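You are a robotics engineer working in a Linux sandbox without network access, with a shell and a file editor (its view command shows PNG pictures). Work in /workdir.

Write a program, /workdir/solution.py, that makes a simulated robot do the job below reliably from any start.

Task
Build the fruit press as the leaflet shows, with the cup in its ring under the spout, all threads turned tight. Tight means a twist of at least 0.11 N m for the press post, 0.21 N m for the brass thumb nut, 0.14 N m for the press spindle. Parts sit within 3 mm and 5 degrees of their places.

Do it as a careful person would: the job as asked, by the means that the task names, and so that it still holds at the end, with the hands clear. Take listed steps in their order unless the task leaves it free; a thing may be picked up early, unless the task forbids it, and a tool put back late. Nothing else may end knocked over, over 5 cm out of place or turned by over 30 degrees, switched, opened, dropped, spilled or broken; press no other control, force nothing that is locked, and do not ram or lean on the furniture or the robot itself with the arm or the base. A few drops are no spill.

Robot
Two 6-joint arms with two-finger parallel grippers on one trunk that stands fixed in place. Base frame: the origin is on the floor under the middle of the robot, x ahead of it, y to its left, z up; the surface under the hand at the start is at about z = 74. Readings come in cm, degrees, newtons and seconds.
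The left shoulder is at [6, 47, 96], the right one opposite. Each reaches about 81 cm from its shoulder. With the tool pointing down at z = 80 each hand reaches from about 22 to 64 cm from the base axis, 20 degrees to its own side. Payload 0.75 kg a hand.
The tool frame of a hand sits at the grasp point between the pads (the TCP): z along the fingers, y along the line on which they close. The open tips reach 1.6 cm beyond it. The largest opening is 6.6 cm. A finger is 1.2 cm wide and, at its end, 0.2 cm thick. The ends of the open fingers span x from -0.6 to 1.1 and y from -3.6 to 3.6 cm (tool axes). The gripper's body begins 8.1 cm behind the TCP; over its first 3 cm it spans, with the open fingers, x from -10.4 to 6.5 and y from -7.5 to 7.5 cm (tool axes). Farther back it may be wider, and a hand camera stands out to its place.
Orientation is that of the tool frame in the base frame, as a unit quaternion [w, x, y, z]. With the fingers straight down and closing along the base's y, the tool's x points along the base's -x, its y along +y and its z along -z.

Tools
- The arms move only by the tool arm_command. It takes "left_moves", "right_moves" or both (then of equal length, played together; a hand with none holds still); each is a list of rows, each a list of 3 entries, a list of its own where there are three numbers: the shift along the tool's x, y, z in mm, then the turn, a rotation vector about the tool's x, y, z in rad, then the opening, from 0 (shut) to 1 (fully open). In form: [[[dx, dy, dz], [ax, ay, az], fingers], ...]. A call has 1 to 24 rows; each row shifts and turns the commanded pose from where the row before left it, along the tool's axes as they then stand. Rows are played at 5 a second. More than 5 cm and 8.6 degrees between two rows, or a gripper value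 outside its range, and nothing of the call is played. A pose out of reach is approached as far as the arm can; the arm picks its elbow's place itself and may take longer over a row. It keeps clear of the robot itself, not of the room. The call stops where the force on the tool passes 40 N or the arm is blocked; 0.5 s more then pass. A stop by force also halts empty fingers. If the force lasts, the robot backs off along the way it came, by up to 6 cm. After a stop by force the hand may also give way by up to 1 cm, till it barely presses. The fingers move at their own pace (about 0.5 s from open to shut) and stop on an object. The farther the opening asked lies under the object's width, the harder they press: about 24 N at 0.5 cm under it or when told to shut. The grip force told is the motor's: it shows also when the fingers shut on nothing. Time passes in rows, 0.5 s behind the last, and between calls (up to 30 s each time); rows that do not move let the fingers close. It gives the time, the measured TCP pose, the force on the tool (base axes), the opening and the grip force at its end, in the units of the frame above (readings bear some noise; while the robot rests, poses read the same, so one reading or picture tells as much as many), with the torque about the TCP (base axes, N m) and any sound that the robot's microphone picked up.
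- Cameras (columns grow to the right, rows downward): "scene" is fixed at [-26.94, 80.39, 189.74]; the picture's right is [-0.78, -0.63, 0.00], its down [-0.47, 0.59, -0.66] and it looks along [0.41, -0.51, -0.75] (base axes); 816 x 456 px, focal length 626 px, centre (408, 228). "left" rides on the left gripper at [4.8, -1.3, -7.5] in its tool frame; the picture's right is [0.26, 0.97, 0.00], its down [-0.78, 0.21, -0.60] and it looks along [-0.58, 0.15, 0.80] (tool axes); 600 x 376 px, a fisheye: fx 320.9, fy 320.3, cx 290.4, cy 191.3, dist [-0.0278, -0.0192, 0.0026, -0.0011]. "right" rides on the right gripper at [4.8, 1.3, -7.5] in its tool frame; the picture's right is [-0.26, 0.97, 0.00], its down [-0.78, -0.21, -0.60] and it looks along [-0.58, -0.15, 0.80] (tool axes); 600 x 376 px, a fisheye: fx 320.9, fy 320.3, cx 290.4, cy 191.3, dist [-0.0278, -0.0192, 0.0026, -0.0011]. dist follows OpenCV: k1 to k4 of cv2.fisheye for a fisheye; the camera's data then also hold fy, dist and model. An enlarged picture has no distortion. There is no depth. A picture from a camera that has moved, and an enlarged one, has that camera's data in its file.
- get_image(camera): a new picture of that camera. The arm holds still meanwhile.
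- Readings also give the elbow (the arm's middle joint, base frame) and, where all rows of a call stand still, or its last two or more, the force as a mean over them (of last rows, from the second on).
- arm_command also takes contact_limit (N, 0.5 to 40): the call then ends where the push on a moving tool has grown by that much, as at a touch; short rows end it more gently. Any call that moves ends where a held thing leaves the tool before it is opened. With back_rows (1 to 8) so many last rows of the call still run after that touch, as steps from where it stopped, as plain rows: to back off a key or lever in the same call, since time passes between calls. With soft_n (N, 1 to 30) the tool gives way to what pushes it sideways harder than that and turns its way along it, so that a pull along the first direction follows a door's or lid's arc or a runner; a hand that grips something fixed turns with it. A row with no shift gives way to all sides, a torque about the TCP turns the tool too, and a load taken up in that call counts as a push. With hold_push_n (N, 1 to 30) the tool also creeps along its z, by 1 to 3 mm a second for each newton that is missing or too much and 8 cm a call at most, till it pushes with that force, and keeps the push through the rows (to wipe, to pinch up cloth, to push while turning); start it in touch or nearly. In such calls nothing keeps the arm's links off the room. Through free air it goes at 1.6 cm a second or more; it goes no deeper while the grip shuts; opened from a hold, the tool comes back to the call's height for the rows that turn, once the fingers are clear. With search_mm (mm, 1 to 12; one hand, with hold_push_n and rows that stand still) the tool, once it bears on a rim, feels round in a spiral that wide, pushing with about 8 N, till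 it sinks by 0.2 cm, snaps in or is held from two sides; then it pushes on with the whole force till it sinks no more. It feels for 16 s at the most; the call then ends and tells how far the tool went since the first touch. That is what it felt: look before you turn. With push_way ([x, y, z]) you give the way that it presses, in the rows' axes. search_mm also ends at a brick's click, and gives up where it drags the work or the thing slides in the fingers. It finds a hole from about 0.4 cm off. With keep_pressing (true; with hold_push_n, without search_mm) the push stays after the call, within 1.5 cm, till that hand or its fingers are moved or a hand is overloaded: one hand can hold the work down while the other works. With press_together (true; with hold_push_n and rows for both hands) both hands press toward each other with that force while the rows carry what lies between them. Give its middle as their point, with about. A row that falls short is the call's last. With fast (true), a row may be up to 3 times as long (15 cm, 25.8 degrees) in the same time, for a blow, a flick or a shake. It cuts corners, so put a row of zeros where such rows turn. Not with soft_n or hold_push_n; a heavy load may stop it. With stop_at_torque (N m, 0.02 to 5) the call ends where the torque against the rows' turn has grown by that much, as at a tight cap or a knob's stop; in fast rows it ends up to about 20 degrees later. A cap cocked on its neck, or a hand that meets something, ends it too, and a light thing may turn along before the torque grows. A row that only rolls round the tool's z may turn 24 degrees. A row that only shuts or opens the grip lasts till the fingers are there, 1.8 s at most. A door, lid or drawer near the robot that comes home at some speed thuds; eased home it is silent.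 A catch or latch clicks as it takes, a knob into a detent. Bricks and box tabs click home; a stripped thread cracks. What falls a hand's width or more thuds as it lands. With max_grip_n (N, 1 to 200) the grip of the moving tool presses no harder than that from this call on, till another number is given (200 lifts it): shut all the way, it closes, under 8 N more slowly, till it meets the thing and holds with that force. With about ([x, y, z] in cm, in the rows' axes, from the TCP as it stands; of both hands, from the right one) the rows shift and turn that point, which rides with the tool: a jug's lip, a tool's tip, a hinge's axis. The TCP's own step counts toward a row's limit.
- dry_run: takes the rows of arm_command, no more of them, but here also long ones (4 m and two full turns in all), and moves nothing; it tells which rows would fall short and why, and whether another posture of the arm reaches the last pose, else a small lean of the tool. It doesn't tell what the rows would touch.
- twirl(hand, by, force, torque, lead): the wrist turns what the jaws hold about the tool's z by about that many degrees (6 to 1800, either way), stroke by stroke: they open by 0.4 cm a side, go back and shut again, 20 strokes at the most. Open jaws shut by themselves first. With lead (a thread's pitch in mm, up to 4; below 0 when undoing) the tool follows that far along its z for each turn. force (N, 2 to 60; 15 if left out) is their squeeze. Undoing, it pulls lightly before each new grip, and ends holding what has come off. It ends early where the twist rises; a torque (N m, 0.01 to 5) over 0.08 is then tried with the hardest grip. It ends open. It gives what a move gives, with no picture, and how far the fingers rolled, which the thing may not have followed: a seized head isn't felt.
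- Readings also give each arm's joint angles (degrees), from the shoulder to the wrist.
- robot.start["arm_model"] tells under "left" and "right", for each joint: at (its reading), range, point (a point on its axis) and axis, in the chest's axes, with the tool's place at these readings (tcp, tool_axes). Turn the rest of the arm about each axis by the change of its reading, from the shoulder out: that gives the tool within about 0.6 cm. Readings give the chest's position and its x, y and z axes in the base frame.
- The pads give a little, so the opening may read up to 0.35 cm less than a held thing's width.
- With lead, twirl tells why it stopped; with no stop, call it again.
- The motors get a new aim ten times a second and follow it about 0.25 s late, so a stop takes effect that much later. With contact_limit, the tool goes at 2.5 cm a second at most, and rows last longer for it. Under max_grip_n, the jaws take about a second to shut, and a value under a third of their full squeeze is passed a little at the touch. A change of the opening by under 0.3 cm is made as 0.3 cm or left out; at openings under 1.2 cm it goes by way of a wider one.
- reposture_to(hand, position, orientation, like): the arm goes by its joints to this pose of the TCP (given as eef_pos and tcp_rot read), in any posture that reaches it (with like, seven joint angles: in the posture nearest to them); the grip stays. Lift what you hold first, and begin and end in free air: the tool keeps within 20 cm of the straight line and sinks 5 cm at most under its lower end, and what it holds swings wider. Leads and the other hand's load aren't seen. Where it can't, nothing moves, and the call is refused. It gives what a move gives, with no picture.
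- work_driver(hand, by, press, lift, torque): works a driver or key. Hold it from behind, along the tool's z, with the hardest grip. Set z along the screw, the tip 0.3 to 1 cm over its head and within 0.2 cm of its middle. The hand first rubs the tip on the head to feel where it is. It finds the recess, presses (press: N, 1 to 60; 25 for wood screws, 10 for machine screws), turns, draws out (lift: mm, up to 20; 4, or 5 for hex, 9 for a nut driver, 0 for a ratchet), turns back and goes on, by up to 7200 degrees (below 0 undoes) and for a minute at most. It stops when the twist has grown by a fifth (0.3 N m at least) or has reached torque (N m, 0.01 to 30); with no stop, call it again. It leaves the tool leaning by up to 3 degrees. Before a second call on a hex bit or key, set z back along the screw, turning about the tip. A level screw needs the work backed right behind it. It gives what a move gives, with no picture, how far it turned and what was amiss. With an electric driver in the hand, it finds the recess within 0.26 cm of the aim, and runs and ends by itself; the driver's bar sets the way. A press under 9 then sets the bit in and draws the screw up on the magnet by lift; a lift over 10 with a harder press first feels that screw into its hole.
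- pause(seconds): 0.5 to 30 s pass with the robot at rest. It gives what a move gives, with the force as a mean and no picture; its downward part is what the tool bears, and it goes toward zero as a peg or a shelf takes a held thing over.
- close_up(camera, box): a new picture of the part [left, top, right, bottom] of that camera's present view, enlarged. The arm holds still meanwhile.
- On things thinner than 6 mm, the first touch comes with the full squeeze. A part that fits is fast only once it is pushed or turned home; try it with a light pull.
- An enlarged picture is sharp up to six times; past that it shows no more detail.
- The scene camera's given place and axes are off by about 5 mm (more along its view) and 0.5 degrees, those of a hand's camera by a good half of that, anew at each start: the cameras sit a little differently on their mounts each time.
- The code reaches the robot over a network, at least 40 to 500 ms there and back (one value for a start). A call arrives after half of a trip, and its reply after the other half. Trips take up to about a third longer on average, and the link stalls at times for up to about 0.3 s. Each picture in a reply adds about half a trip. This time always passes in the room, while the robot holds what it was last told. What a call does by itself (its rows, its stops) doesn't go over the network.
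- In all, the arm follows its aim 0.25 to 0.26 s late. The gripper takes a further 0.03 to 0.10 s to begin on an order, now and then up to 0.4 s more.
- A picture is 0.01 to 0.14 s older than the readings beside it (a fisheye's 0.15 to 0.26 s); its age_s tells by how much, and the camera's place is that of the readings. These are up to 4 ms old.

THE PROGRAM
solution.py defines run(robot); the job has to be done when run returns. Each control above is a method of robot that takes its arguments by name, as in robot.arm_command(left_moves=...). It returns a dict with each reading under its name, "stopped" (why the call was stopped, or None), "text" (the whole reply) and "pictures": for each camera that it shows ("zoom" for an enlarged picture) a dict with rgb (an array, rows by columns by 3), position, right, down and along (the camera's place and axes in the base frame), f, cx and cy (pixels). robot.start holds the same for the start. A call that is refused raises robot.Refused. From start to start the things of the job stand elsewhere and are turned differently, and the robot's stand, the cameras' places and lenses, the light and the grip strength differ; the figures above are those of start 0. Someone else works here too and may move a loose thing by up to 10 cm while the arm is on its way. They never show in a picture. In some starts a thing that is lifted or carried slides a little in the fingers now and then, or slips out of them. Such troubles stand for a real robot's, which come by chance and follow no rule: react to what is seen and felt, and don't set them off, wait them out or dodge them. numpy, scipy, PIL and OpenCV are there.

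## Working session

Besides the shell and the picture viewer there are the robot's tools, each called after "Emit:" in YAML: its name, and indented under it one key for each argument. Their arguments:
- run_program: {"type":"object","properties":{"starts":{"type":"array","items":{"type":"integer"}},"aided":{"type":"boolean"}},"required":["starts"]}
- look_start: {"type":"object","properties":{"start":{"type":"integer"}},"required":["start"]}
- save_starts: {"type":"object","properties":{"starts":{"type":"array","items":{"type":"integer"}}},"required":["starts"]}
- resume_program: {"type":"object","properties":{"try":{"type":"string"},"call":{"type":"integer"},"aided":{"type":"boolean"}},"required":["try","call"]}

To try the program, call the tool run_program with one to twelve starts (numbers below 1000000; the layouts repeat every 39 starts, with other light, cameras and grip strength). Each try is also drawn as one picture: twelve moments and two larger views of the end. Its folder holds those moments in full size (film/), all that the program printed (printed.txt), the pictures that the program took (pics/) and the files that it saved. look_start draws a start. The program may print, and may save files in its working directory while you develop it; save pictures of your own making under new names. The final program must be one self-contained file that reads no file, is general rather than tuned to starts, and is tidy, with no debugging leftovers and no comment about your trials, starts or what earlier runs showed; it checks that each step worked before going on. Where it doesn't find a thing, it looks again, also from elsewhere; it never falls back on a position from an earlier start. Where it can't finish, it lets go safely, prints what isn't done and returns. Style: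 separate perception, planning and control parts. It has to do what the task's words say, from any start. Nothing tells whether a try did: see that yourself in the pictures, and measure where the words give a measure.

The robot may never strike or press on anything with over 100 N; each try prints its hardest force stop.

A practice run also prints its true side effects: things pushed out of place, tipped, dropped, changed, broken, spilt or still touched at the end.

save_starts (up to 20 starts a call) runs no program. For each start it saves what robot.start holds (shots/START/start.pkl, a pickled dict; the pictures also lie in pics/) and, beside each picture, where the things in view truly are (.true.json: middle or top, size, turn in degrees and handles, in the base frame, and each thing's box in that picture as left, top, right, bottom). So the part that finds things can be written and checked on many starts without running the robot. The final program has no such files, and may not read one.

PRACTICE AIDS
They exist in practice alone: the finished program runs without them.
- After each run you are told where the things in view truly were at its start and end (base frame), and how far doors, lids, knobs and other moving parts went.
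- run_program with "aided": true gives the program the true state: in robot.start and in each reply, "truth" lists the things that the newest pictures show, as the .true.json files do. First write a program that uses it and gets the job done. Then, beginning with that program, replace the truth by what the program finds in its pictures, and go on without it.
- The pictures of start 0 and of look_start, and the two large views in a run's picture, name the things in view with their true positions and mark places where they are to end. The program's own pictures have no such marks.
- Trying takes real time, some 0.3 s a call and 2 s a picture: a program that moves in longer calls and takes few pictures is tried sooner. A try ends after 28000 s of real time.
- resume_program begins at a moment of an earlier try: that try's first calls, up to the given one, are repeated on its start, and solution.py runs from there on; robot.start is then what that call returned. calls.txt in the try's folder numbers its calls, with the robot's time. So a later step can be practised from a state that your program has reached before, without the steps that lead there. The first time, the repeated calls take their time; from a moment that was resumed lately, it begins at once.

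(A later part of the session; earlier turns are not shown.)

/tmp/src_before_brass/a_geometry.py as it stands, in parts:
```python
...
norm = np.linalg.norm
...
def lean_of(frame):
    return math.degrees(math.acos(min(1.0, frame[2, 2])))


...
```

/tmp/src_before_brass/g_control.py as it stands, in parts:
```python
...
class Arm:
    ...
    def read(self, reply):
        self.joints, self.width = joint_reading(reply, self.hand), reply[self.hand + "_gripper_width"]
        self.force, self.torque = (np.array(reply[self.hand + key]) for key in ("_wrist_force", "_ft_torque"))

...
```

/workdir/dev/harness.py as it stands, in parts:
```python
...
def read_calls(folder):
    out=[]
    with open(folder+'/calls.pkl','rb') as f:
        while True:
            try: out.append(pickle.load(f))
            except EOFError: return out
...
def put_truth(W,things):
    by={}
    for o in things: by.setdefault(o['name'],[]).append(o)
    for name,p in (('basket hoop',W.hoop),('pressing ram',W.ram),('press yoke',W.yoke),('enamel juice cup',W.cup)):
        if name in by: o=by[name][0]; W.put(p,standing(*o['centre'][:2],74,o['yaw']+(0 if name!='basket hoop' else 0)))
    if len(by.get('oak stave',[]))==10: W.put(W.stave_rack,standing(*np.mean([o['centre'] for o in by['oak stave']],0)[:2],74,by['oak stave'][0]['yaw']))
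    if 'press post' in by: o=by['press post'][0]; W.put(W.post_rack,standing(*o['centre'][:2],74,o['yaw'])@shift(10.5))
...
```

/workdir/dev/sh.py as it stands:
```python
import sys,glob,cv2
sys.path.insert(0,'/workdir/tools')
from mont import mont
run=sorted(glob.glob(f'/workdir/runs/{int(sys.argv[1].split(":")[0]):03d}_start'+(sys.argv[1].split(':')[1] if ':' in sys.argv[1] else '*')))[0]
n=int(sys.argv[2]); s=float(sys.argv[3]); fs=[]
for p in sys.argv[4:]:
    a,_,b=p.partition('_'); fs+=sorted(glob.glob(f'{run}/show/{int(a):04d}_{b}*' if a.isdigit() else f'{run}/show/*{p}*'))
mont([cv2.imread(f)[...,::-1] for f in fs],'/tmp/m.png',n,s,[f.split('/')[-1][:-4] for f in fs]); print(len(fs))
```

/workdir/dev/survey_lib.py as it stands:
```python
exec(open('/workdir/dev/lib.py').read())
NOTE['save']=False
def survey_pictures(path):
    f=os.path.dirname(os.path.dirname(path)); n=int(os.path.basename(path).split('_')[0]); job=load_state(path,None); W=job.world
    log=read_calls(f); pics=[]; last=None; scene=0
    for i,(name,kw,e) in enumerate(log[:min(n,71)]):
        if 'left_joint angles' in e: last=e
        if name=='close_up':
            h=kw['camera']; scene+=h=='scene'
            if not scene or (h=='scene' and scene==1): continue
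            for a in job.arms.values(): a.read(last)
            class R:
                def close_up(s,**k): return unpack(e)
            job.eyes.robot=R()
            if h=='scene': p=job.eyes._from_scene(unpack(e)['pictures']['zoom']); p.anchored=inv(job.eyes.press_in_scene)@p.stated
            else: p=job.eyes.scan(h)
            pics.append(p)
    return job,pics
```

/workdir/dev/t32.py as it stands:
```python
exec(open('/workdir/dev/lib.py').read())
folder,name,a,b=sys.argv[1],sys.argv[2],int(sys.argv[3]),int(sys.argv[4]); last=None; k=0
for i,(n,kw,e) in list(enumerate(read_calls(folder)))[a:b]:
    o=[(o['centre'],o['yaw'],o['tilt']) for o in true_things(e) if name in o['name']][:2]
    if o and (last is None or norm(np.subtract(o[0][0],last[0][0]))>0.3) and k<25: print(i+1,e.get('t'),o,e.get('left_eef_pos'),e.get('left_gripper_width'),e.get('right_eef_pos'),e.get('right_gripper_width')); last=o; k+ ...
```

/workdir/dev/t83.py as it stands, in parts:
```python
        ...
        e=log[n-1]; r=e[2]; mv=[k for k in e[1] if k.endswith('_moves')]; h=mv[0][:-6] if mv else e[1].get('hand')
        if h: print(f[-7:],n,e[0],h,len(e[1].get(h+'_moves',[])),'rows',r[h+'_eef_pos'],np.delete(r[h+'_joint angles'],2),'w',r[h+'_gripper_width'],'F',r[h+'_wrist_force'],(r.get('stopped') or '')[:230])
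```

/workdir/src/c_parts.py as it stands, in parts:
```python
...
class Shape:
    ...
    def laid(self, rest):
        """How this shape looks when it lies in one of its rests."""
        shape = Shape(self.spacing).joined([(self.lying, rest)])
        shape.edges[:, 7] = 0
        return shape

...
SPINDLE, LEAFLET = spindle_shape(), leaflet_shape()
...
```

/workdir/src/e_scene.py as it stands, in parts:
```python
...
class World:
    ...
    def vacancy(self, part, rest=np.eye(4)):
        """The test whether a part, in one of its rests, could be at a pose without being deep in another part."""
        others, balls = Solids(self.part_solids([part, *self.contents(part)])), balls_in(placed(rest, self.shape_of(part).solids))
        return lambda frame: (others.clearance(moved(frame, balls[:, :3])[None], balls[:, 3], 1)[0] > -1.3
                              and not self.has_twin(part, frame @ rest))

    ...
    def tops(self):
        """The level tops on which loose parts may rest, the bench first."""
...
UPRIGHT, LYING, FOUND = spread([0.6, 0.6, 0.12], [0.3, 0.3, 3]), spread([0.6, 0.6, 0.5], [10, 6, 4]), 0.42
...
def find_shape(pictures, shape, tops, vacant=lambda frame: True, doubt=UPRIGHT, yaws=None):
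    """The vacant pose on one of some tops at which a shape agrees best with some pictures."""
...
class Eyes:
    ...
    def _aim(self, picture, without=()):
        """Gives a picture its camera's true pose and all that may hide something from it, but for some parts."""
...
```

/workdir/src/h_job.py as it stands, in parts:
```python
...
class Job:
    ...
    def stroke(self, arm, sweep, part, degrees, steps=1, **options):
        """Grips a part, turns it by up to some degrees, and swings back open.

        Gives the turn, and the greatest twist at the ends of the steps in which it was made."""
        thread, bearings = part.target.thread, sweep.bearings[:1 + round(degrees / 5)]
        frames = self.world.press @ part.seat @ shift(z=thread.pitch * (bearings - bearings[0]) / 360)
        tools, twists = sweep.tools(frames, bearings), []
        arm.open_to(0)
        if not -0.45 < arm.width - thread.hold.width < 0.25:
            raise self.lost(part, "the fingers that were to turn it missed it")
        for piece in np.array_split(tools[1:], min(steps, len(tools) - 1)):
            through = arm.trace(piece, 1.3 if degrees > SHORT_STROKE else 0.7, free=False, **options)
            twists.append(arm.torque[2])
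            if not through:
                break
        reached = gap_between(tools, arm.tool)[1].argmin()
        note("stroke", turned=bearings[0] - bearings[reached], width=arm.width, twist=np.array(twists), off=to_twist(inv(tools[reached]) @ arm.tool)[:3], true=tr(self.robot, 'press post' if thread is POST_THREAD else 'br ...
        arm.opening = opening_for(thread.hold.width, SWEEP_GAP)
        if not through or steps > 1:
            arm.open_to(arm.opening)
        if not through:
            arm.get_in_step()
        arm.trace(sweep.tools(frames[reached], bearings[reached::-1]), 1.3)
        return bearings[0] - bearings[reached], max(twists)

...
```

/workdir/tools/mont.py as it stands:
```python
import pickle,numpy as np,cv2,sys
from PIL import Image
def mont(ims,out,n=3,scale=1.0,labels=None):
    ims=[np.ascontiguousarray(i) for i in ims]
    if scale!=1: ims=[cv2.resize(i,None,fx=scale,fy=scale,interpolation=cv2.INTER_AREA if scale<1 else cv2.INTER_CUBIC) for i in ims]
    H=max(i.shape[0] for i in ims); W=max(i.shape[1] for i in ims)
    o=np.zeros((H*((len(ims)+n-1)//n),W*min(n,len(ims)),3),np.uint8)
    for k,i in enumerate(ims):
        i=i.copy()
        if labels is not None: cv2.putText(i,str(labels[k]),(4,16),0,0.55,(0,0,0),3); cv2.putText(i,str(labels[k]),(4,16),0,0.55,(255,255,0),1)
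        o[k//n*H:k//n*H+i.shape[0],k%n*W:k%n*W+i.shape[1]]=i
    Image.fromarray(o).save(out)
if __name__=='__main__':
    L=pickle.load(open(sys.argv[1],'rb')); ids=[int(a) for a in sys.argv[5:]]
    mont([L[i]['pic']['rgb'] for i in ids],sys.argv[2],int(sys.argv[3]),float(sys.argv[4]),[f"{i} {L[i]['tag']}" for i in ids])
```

View /tmp/m.png

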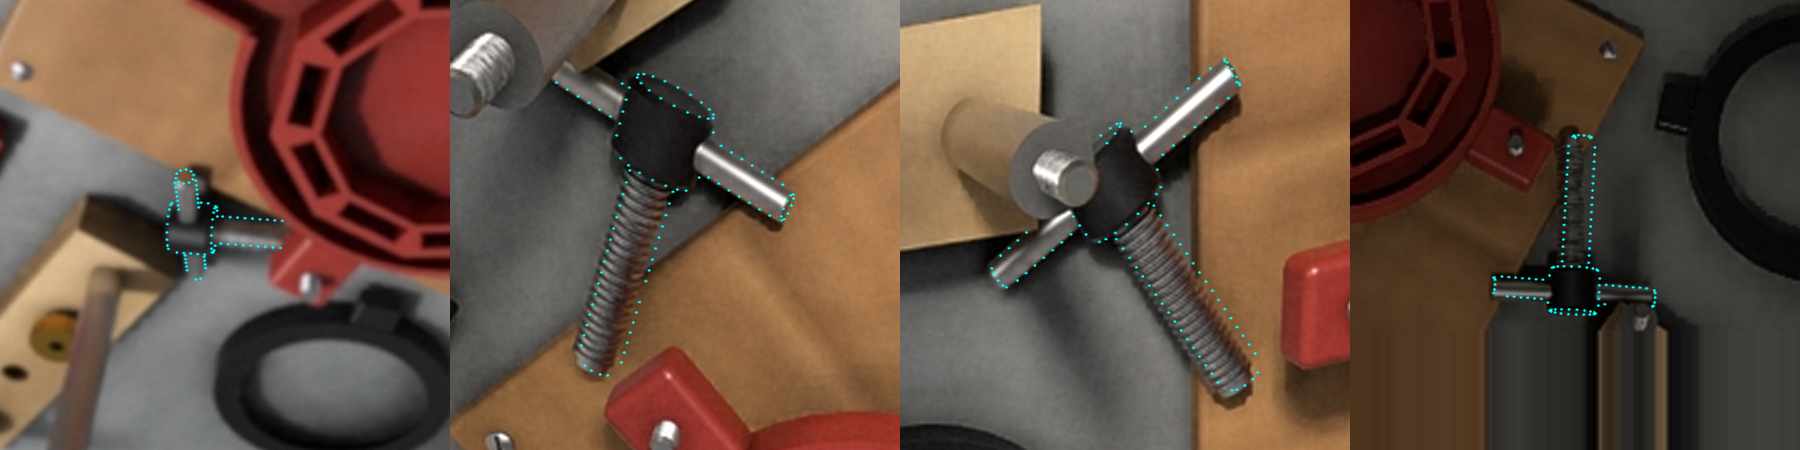

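```bash
cd /workdir && export OMP_NUM_THREADS=1 OPENBLAS_NUM_THREADS=1 && cat > dev/t104.py <<'E'
exec(open('/workdir/dev/survey_lib.py').read())
_cs=colour_shares
for path in sorted(sum((glob.glob('/workdir/runs/'+a+'/state/*survey*') for a in sys.argv[1:]),[])):
    if 'stuck' in path and '99_' not in path: continue
    job,pics=survey_pictures(path); W=job.world; part=W.spindle; W.surveyed=False; was=part.pose; part.pose=None
    pics=[job.eyes._aim(p,[part]) for p in pics]; rest=SPINDLE.rests[0]; sh=SPINDLE.laid(rest); vac=W.vacancy(part,rest); out=[]
    racked=was is not None and lean_of(was)<20
    for slack in (0,2):
        colour_shares=lambda p,s,f,k=0:_cs(p,s,f,slack)
        f=find_shape(pics,sh,W.tops(),vac,LYING)
        g=f if racked else find_shape(pics,sh,W.tops(),lambda fr:vac(fr) and norm((fr-f.pose)[:2,3])>7,LYING)
        out+=['%.2f/%.2f'%(0 if racked else f.support,g.support)]
    print(path.split('/')[3][4:],*out,flush=True)
E
(timeout 570 python dev/t104.py '041_*' '042_start1[23]*' > /tmp/a.txt 2>&1 & timeout 570 python dev/t104.py '043_*' '042_start1[45]*' > /tmp/b.txt 2>&1; wait); cat /tmp/a.txt /tmp/b.txt | paste - - - | cut -c1-150
```

```text
start0 0.58/0.24 0.58/0.25	start1 0.53/0.21 0.53/0.25	start12 0.54/0.23 0.54/0.28
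start2 0.54/0.25 0.54/0.25	start20 0.56/0.24 0.56/0.25	start21 0.00/0.23 0.00/0.26
start23 0.00/0.21 0.00/0.23	start25 0.53/0.25 0.53/0.30	start3 0.46/0.24 0.48/0.24
start4 0.56/0.11 0.56/0.14	start7 0.50/0.15 0.50/0.22	start8 0.60/0.25 0.60/0.27
start123 0.45/0.22 0.45/0.28	start127 0.62/0.30 0.62/0.31	start132 0.56/0.20 0.56/0.22
start134 0.55/0.27 0.55/0.35	start136 0.62/0.32 0.62/0.22	start139 0.00/0.27 0.00/0.28
start141 0.51/0.24 0.55/0.26	start143 0.00/0.25 0.00/0.26	start146 0.51/0.28 0.52/0.25
start150 0.50/0.26 0.50/0.29	start152 0.42/0.36 0.53/0.36	start153 0.54/0.30 0.54/0.31
start156 0.55/0.20 0.55/0.23	start161 0.32/0.22 0.37/0.22	start162 0.55/0.24 0.57/0.28
start166 0.57/0.20 0.57/0.24	start167 0.52/0.31 0.52/0.31	start168 0.53/0.23 0.53/0.23
start173 0.49/0.31 0.49/0.32	start175 0.48/0.20 0.48/0.24	start178 0.00/0.28 0.00/0.23
start180 0.48/0.30 0.48/0.41	start182 0.00/0.15 0.00/0.26	start192 0.52/0.26 0.52/0.26
```

```bash
cd /workdir && export OMP_NUM_THREADS=1 OPENBLAS_NUM_THREADS=1 && awk '/DONE rightpost/{f=1} f' runs/043_start156/notes.txt | cut -c1-150 | head -36; python dev/t32.py runs/043_start156 'press yoke' 585 700 | cut -c1-110; python dev/t32.py runs/043_start156 'brass thumb nut' 500 700 | cut -c1-110; python dev/sh.py 043:156 3 0.8 609 610 697 698 >/dev/null 2>&1; ls runs/043_start156/show | tail -12
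```

```text
[585] DONE rightpost 
[585] pick yoke right cost=3.03 gap=0.55 width=3.00 at=[0.06 0.   0.98] tilt=40.38
[591] locate yoke support=0.82 colour=1.00 seen=195 err=[ 0.03  0.01  0.04 -0.07 -0.17 -0.13]
[593] approach 0 off=0.27 miss=[ 0.26  0.06 -0.04] force=[-2.9 -3.6  5.6]
[594] approach 1 off=0.23 miss=[ 0.22  0.05 -0.04] force=[-3.3 -6.7 10. ]
[595] approach 2 off=0.15 miss=[-0.03  0.15 -0.  ] force=[-1.7 -3.1  4.8]
[596] closed yoke width=3.05 wanted=3.00 error=[ 0.11 -0.02  0.1  -0.06 -0.05  0.14] grip=26.20
[597] lifted rise=[-0.13  0.24  2.89] force=[ 2.   2.  -6.1]
[597] seat yoke cost=0.30 seat=0
[597] side view merit=21.82 stay=False sight=[-19.01  10.09  10.96] across=0.79
[599] trouble the yoke has left the fingers 
[608] search yoke supports=[0.08 0.44]
[608] found at=[27.42  3.93 75.11] yaw=85.09 lean=0.09
[608] pick yoke left cost=0.57 gap=0.55 width=3.00 at=[0. 0. 1.] tilt=0.09
[610] locate yoke support=0.31 colour=1.00 seen=148 err=[-1.11  0.51  0.07 -0.    0.59  5.23]
[610] trouble the yoke has to be found again: it is no longer where it was 
[617] search yoke supports=[0.22 0.22]
[617] found at=[39.97  4.62 81.54] yaw=150.85 lean=0.05
[619] search yoke supports=[0.25 0.24]
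[619] found at=[26.94  3.85 75.15] yaw=88.11 lean=0.46
[639] search yoke supports=[0.25 0.21]
[639] found at=[27.26  3.69 75.08] yaw=85.77 lean=0.96
[639] trouble the yoke is not found 
[643] search yoke supports=[0.21 0.18]
[643] found at=[27.72  3.62 75.31] yaw=83.19 lean=1.13
[645] search yoke supports=[0.2 0.2]
[645] found at=[27.53  3.6  75.27] yaw=84.29 lean=0.98
[665] search yoke supports=[0.21 0.26]
[665] found at=[27.52  2.06 75.05] yaw=83.45 lean=0.17
[665] trouble the yoke is not found 
[669] search yoke supports=[0.17 0.29]
[669] found at=[ 26.07 -10.88  74.14] yaw=84.30 lean=0.13
[671] search yoke supports=[0.19 0.2 ]
[671] found at=[26.74  2.98 75.2 ] yaw=88.14 lean=0.02
[691] search yoke supports=[0.2  0.21]
[691] found at=[ 25.25 -18.94  74.16] yaw=83.54 lean=0.24
586 1248.8 [([25.4, -22.2, 75.0], -88.0, 0)] [36.16, 22.99, 118.8] 2.83 [42.55, -2.5, 97.32] 2.83
597 1273.8 [([25.2, -22.0, 77.8], -87.0, 7)] [29.87, 41.02, 118.33] 2.83 [26.43, -23.19, 78.83] 2.98
599 1281.8 [([26.1, -10.8, 75.4], -96.0, 177)] [27.24, 13.34, 104.59] 2.83 [32.82, -9.5, 97.86] 0.0
501 1050.3 [([33.7, -17.7, 77.5], -90.0, 0)] [29.63, 41.22, 118.2] 2.83 [41.16, -1.01, 93.42] 2.83
599 1281.8 [([34.4, -18.6, 77.5], -110.0, 0)] [27.24, 13.34, 104.59] 2.83 [32.82, -9.5, 97.86] 0.0
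0610_locate_yoke.jpg
0617_found.jpg
0619_found.jpg
0639_found.jpg
0643_found.jpg
0645_found.jpg
0665_found.jpg
0669_found.jpg
0671_found.jpg
0691_found.jpg
0695_found.jpg
0698_locate_yoke.jpg
```

```bash
cd /workdir && export OMP_NUM_THREADS=1 OPENBLAS_NUM_THREADS=1 && cat > dev/t105.py <<'E'
exec(open('/workdir/dev/lib.py').read())
import re
N={'stave':'oak stave','hoop':'basket hoop','ram':'pressing ram','yoke':'press yoke','cup':'enamel juice cup','post':'press post','nut':'brass thumb nut','spindle':'press spindle'}
runs=sorted(sum((glob.glob(f'/workdir/runs/{a}_start*') for a in sys.argv[1:]),[])); print(len(runs),'runs')
for F in runs:
    if not os.path.exists(F+'/notes.txt'): continue
    L=open(F+'/notes.txt').read().split('\n'); C=None
    for i,l in enumerate(L):
        m=re.match(r'\[(\d+)\] trouble the (\w+).* has left the fingers',l)
        if not m: continue
        C=C or read_calls(F); n=int(m[1]); e=C[n-1][2]
        lift=max((int(re.match(r'\[(\d+)',x)[1]) for x in L[:i] if '] closed' in x)); hand=[x.split()[-1] for x in L[:i] if 0]
        h=[k[:-6] for k in C[lift-1][1] if k.endswith('_moves')][0]
        after=[x for x in L[i:] if ' found at' in x or 'DONE' in x][:1]; done=any('DONE' in x for x in L[i:])
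        print(F[-13:].strip('s/'),m[2],'calls after grip',n-lift,'dt %.0f'%(e['t']-C[lift-1][2]['t']),'hand z %.0f'%e[h+'_eef_pos'][2],re.sub(r'.*lean=','lean ',after[0]) if after else '', 'OK' if done else 'FAILED')
E
python dev/t105.py 036 037 038 040 041 042 043; sed -n '/^def leaning/,/^def cup_shape/p;/^def hoop_shape/,/^def yoke_shape/p' src/c_parts.py; sed -n '/    def laid/,/^    def /p' src/c_parts.py
```

```text
84 runs
ns/037_start0 nut calls after grip 1 dt 2 hand z 81 [775] DONE leftnut  OK
037_start17 hoop calls after grip 1 dt 2 hand z 79  FAILED
037_start19 post calls after grip 3 dt 11 hand z 100  FAILED
038_start58 hoop calls after grip 4 dt 11 hand z 87 [392] DONE hoop  OK
038_start58 ram calls after grip 1 dt 2 hand z 88 [438] DONE ram  OK
ns/040_start6 nut calls after grip 3 dt 8 hand z 85  FAILED
ns/041_start2 hoop calls after grip 3 dt 8 hand z 90 lean 0.17 OK
041_start23 post calls after grip 1 dt 2 hand z 91 lean 0.05 OK
041_start23 nut calls after grip 1 dt 2 hand z 81 lean 0.48 OK
043_start156 yoke calls after grip 3 dt 10 hand z 98 lean 0.09 FAILED
043_start180 ram calls after grip 2 dt 4 hand z 97 lean 0.28 OK
043_start182 cup calls after grip 3 dt 7 hand z 81 lean 0.09 OK
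043_start192 post calls after grip 4 dt 15 hand z 102 lean 90.31 OK
def leaning(height, raised):
    """The ways in which fingers that come a little from one side tip a part as they shut on it at some height."""
    return [shift(z=raised) @ turn("x", lean) @ shift(z=-height) for lean in (*both(7), *both(11))]


Grip = namedtuple("Grip", "tool width cost")
ALL_TILTS, TOP_TILTS = np.arange(-130, 131, 10), np.r_[-60:0:10, 0:66:5]


class Shape:
    """What a part is like: points on its edges, round sides, spots of colour, the solids that fill it and its grips.

    An edge's sign tells that it is brighter on its left (1) or right (-1); a key edge is level and easy to see."""

    def __init__(self, spacing, period=360, weight=0.0, least_support=0.45, telltale=None):
        self.spacing, self.period, self.weight = spacing, period, weight
        self.least_support, self.telltale = least_support, telltale
        self.edges, self.rounds, self.spots, self.solids, self.grips = np.zeros((0, 8)), [], [], [], []
        self.symmetries, self.leans = turn("z", np.arange(0, 360, period or 10)), []
        self.lying, self.rests, self.stance = self, [], np.eye(4)

    def _add(self, points, ways, sign, key, frame):
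        rows = np.c_[moved(frame, points), ways @ frame[:3, :3].T, np.tile([sign, key], (len(points), 1))]
        self.edges = np.vstack([self.edges, rows])

    def line(self, start, end, sign=0, key=False, frame=np.eye(4)):
        way = np.subtract(end, start)
        count = max(3, round(norm(way) / self.spacing))
        shares = (np.arange(count)[:, None] + 1) / (count + 1)
        self._add(start + way * shares, np.tile(way / norm(way), (count, 1)), sign, key, frame)

    def loop(self, corners, z, sign=0, key=False, frame=np.eye(4)):
        for start, end in zip(corners, np.roll(corners, -1, 0)):
            self.line((*start, z), (*end, z), sign, key, frame)

    def circle(self, radius, z, sign=0, key=False, frame=np.eye(4), span=180):
        count = max(10, round(radius * np.radians(2 * span) / self.spacing))
        angles = np.radians(span) * ((2 * np.arange(count) + 1) / count - 1)
        cos, sin = np.cos(angles), np.sin(angles)
        self._add(np.c_[radius * cos, radius * sin, 0 * cos + z], np.c_[-sin, cos, 0 * cos], sign, key, frame)

    def box(self, x, y, z, key=False, frame=np.eye(4)):
        self.solids.append(block(x, y, z, frame))
        self.loop(rectangle(x, y), z[0], frame=frame)
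        self.loop(rectangle(x, y), z[1], key=key, frame=frame)
        for corner in rectangle(x, y):
            self.line((*corner, z[0]), (*corner, z[1]), frame=frame)

    def side(self, radius, z, bore=0.0, frame=np.eye(4), sign=0):
        self.solids.append(tube(radius, z, bore, frame))
        self.rounds.append((frame, radius, np.linspace(*z, max(2, round(np.ptp(z) / self.spacing)) + 2)[1:-1], sign))

    def rod(self, radius, z, bore=0.0, key=False, frame=np.eye(4)):
        self.side(radius, z, bore, frame)
        self.circle(radius, z[0], frame=frame)
        self.circle(radius, z[1], key=key, frame=frame)
        if bore:
            self.circle(bore, z[1], key=key, frame=frame)

    def paint(self, colour, corners, z):
        self.spots += [(colour, np.array([*corner, z])) for corner in corners]

    def grip(self, width, place, bearings, tilts, depth, cost=0.0, frame=np.eye(4)):
        """Grips across a width at a place, as far as the hand keeps clear of the rest of the part."""
        tools = frame @ pinching(place, *grid(bearings, tilts), depth)
        balls = np.vstack([finger_balls(width + 0.6), body_balls("left"), body_balls("right")])
        rooms = [Solids(self.solids).clearance(moved(tools @ shift(z=-back), balls[:, :3]), balls[:, 3], 1) for back in (0, 1, 3)]
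        self.grips += [Grip(tool, width, cost) for tool in tools[np.min(rooms, 0) > 0.18]]

    def joined(self, others):
        """This shape together with others, each given with its pose."""
        whole = Shape(self.spacing, self.period)
        for shape, frame in [(self, np.eye(4)), *others]:
            rows = np.c_[moved(frame, shape.edges[:, :3]), shape.edges[:, 3:6] @ frame[:3, :3].T, shape.edges[:, 6:]]
            whole.edges = np.vstack([whole.edges, rows])
            whole.rounds += [(frame @ inner, *rest) for inner, *rest in shape.rounds]
            whole.spots += [(colour, moved(frame, point)) for colour, point in shape.spots]
            whole.solids += placed(frame, shape.solids)
        return whole

    def laid(self, rest):
        """How this shape looks when it lies in one of its rests."""
        shape = Shape(self.spacing).joined([(self.lying, rest)])
        shape.edges[:, 7] = 0
        return shape

    def corners(self):
        return np.vstack([corners_of(solid) for solid in self.solids])

    def keys(self):
        """Points and directions of the key edges; where none are named, of the level ones that show from above."""
        if self.edges[:, 7].any():
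            return self.edges[self.edges[:, 7] > 0]
        points, ways, _ = self.outline(300 * UP)
        return np.c_[points, ways][(np.abs(ways[:, 2]) < 0.4) & ~Solids(self.solids).hide(300 * UP, points)]

    @property
    def middle(self):
        return (self.corners.min(0) + self.corners.max(0)) / 2

    def outline(self, eye):
        """Points, directions and signs of all edges, with those that the round sides show to this eye."""
        rows = [self.edges[:, :7]]
        for frame, radius, heights, sign in self.rounds:
            x, y, _ = moved(inv(frame), eye)
            for side in (1, -1) if math.hypot(x, y) > radius else ():
                angle = math.atan2(y, x) + side * math.acos(radius / math.hypot(x, y))
                points = np.c_[np.tile([radius * math.cos(angle), radius * math.sin(angle)], (len(heights), 1)), heights]
                rows.append(np.c_[moved(frame, points), np.tile([*(side * frame[:3, 2]), sign], (len(heights), 1))])
        rows = np.vstack(rows)
        return rows[:, :3], rows[:, 3:6], rows[:, 6]


BOARD_TOP, TRAY_FLOOR, LUG_TOP, SLOT_TOP, STUD_TOP = 1.2, 5.68, 6.98, 7.49, 8.1
SLOT_RADIUS, STUD_SPAN, RING_PLACE = 5.9, 10.8, -12.2
SLOT_BEARINGS = (54, 18, -18, -54, -90), (-126, -162, 162, 126, 90)
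STAVE_HALF, STAVE_LENGTH = (0.5, 1.45), 9.8
POST_SHOULDER, POST_LENGTH, YOKE_HEIGHT, BUSH_TOP, BAR_HEIGHT = 11.2, 13.8, 1.55, 2.0, 8.07


def base_shape():
    shape = Shape(0.7)
    shape.circle(8.79, 6.99, key=True, span=165)
    shape.circle(8.38, 6.99, -1, span=165)
    shape.circle(8.78, 4.98, span=165)
    shape.loop(polygon(6.84, 10), SLOT_TOP, 1, key=True)
    shape.loop(polygon(5.05, 10), SLOT_TOP, -1, key=True)
    shape.loop(polygon(5.05, 10), TRAY_FLOOR, 1)
    for bearing in sum(SLOT_BEARINGS, ()):
        shape.loop(rectangle((5.364, 6.433), both(1.495)), SLOT_TOP, -1, frame=turn("z", bearing))
        shape.solids.append(block((5.05, 6.84), both(1.9), (TRAY_FLOOR, SLOT_TOP), turn("z", bearing)))
    shape.loop(rectangle((-15.87, 9.89), both(13.4)), BOARD_TOP - 0.03, key=True)
    shape.circle(2.99, BOARD_TOP, -1, key=True, frame=shift(RING_PLACE))
    shape.circle(3.3, BOARD_TOP, 1, frame=shift(RING_PLACE))
    for side in (1, -1):
        for x in both(1.43):
            shape.line((x, side * 8.8, 6.85), (x, side * 12.32, 6.85), key=True)
            shape.line((x, side * 8.8, 5.17), (x, side * 12.32, 5.17))
        shape.line((-1.43, side * 12.32, 6.85), (1.43, side * 12.32, 6.85), key=True)
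        shape.solids.append(block(both(1.43), (side * 8.4, side * 12.32), (5.17, 6.85)))
        shape.side(0.36, (LUG_TOP, STUD_TOP), frame=shift(y=side * STUD_SPAN))
        shape.circle(0.3, STUD_TOP, frame=shift(y=side * STUD_SPAN))
        for y in (1.33, 0.97):
            shape.line((-8.8, side * y, 6.65), (-11.2, side * y, 6.65))
        for x in (-14.45, 8.46):
            shape.circle(0.41, BOARD_TOP + 0.1, frame=shift(x, side * 11.97))
        shape.paint("red", [(0, side * 9.5), (-10, side * 0.6)], LUG_TOP)
        shape.paint("wood", [(-14, side * 9), (-9, side * 11), (-14, side * 5), (7, side * 11)], BOARD_TOP)
    shape.solids += [tube(8.79, (5.0, 6.99), 8.38), tube(8.79, (5.0, TRAY_FLOOR)), tube(6.5, (BOARD_TOP, 5.0)),
                     block((-11.2, -8.6), both(1.33), (5.0, 6.65)), block((-15.87, 9.89), both(13.4), (0, BOARD_TOP - 0.03))]
    shape.paint("red", [*polygon(3, 8), *polygon(1.2, 4)], TRAY_FLOOR + 0.8)
    return shape


def stave_shape():
    shape, (x, y) = Shape(0.6, 180, weight=0.25), STAVE_HALF
    shape.solids.append(block(both(x), both(y), (0.1, STAVE_LENGTH - 0.1)))
    for z in (0.15, STAVE_LENGTH - 0.15):
        shape.loop(rectangle(both(x), both(y)), z)
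    shape.loop(rectangle(both(x - 0.15), both(y - 0.15)), STAVE_LENGTH, key=True)
    for corner in rectangle(both(x), both(y)):
        shape.line((*corner, 0.15), (*corner, STAVE_LENGTH - 0.15))
    shape.lying = shape.joined([])
    shape.rests = [shift(-4.9, 0, half) @ turn("y", 90) @ turn("z", roll) for half, roll in ((x, 0), (y, 90))]
    shape.lying.spots += [("wood", np.array([0, aside, z])) for aside in both(0.6) for z in (1, 4.9, 8.8)]
    shape.paint("wood", [(0, 0)], STAVE_LENGTH)
    for aside in (-0.5, 0, 0.5):
        shape.grip(2 * x, (0, aside, STAVE_LENGTH - 1.1), [90], TOP_TILTS, 0.8, abs(aside) / 2)
    shape.grip(2 * y, (0, 0, STAVE_LENGTH - 1.0), [0], TOP_TILTS, 0.7, 0.5)
    shape.grip(2 * y, (0, 0, STAVE_LENGTH - 0.45), [0], TOP_TILTS, 0.3, 1.0)
    shape.grip(2 * y, (0, 0, STAVE_LENGTH - 3.0), [0], ALL_TILTS, 0.3, 1.5)
    shape.grip(2 * x, (0, 0, STAVE_LENGTH - 3.0), [90], ALL_TILTS, 0.8, 1.0)
    upside_down = shift(z=STAVE_LENGTH) @ turn("x", 180)
    shape.symmetries = np.concatenate([shape.symmetries, upside_down @ shape.symmetries])
    return shape


def stave_rack_shape():
    shape = Shape(0.7, 180)
    shape.box(both(10.76), both(5.3), (0, 2.58), key=True)
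    shape.paint("wood", [(x, y) for x in (-10, -6.3, -2.1, 2.1, 6.3, 10) for y in (-4.5, 0, 4.5)], 2.58)
    return shape


def ram_shape():
    shape = Shape(0.5, 0, weight=0.6)
    shape.rod(4.88, (0, 1.3), key=True)
    shape.side(1.39, (1.3, 10.6))
    shape.circle(1.39, 1.3)
    shape.side(1.5, (10.6, 11.2))
    shape.circle(1.5, 10.6)
    shape.circle(1.42, 11.2, key=True)
    shape.lying, shape.rests = shape.joined([]), [shift(-4, 0, 5.04) @ turn("y", 108.85)]
    shape.lying.spots += [("wood", z * UP) for z in (1, 3, 5, 7, 9)]
    shape.paint("wood", polygon(3.6, 8), 1.3)
    shape.paint("plain", polygon(0.4, 3), 11.2)
    shape.grip(2.9, (0, 0, 10.3), [0], TOP_TILTS, 0.8)
    shape.grip(2.8, (0, 0, 6.5), [0], ALL_TILTS, 0.7, 0.5)
    return shape


def cup_shape():
def hoop_shape():
    shape = Shape(0.6, 180, weight=0.6)
    shape.side(7.09, (0, 1.6), 6.75)
    shape.solids.append(tube(7.09, (1.3, 1.6), 5.56))
    shape.circle(7.09, 0)
    shape.circle(7.09, 1.6, key=True)
    shape.circle(5.56, 1.6, key=True)
    for side in (1, -1):
        shape.box(both(1.15), sorted((side * 7.0, side * 8.8)), (0.35, 1.55), key=True)
        shape.paint("dark", [(x, side * y) for x in both(0.5) for y in (7.6, 8.3)], 1.6)
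    shape.paint("dark", polygon(6.1, 12), 1.6)
    shape.paint("light", [*polygon(3, 4), *polygon(9, 6)], 1.6)
    for bearing in range(-72, 73, 36):
        shape.grip(1.53, moved(turn("z", bearing), (6.32, 0, 1.4)), [bearing + 90], TOP_TILTS, 0.45)
    shape.grip(2.3, (0, 8.1, 1.0), [90], TOP_TILTS, 0.5, 3.5)
    return shape


def yoke_shape():
    def laid(self, rest):
        """How this shape looks when it lies in one of its rests."""
        shape = Shape(self.spacing).joined([(self.lying, rest)])
        shape.edges[:, 7] = 0
        return shape

    def corners(self):
```

```bash
cd /workdir; ls; wc -l src/*; cat dev/use.sh
```

```text
dev
pics
runs
shots
solution.py
src
start0
tools
view
   185 src/a_geometry.py
   123 src/b_robot.py
   447 src/c_parts.py
   314 src/d_vision.py
   361 src/e_scene.py
   402 src/f_planning.py
   240 src/g_control.py
   612 src/h_job.py
  2684 total
#!/bin/bash
# dev solution.py = src + harness + given experiment files
cd /workdir; cat src/*.py dev/harness.py "$@" > solution.py; echo "np.set_printoptions(suppress=True,linewidth=200,precision=2)" >> solution.py; python dev/lint.py solution.py
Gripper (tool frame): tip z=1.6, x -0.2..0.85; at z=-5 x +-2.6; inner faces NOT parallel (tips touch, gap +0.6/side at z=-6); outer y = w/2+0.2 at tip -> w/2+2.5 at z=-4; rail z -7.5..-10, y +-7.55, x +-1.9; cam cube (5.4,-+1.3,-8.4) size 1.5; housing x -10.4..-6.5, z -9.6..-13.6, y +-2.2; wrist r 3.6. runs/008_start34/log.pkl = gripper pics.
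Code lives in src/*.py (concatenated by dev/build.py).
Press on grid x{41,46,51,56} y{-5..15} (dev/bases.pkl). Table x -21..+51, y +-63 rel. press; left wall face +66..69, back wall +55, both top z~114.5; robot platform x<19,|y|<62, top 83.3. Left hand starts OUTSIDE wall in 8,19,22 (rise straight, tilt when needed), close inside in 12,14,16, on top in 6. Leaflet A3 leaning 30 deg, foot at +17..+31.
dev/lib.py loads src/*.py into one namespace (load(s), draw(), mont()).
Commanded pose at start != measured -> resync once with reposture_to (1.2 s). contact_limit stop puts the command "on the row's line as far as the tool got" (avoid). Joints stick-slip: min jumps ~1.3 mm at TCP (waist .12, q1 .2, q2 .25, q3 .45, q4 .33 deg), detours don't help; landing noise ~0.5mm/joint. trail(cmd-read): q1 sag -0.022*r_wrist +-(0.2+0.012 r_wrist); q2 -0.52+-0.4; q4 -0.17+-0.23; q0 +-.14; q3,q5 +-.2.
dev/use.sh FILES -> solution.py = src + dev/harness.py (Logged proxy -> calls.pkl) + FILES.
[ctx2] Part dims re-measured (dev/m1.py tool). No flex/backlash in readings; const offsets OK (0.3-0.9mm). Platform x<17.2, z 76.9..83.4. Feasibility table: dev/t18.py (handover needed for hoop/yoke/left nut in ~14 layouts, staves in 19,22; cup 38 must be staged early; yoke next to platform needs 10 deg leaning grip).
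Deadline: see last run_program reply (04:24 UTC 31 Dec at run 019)
```

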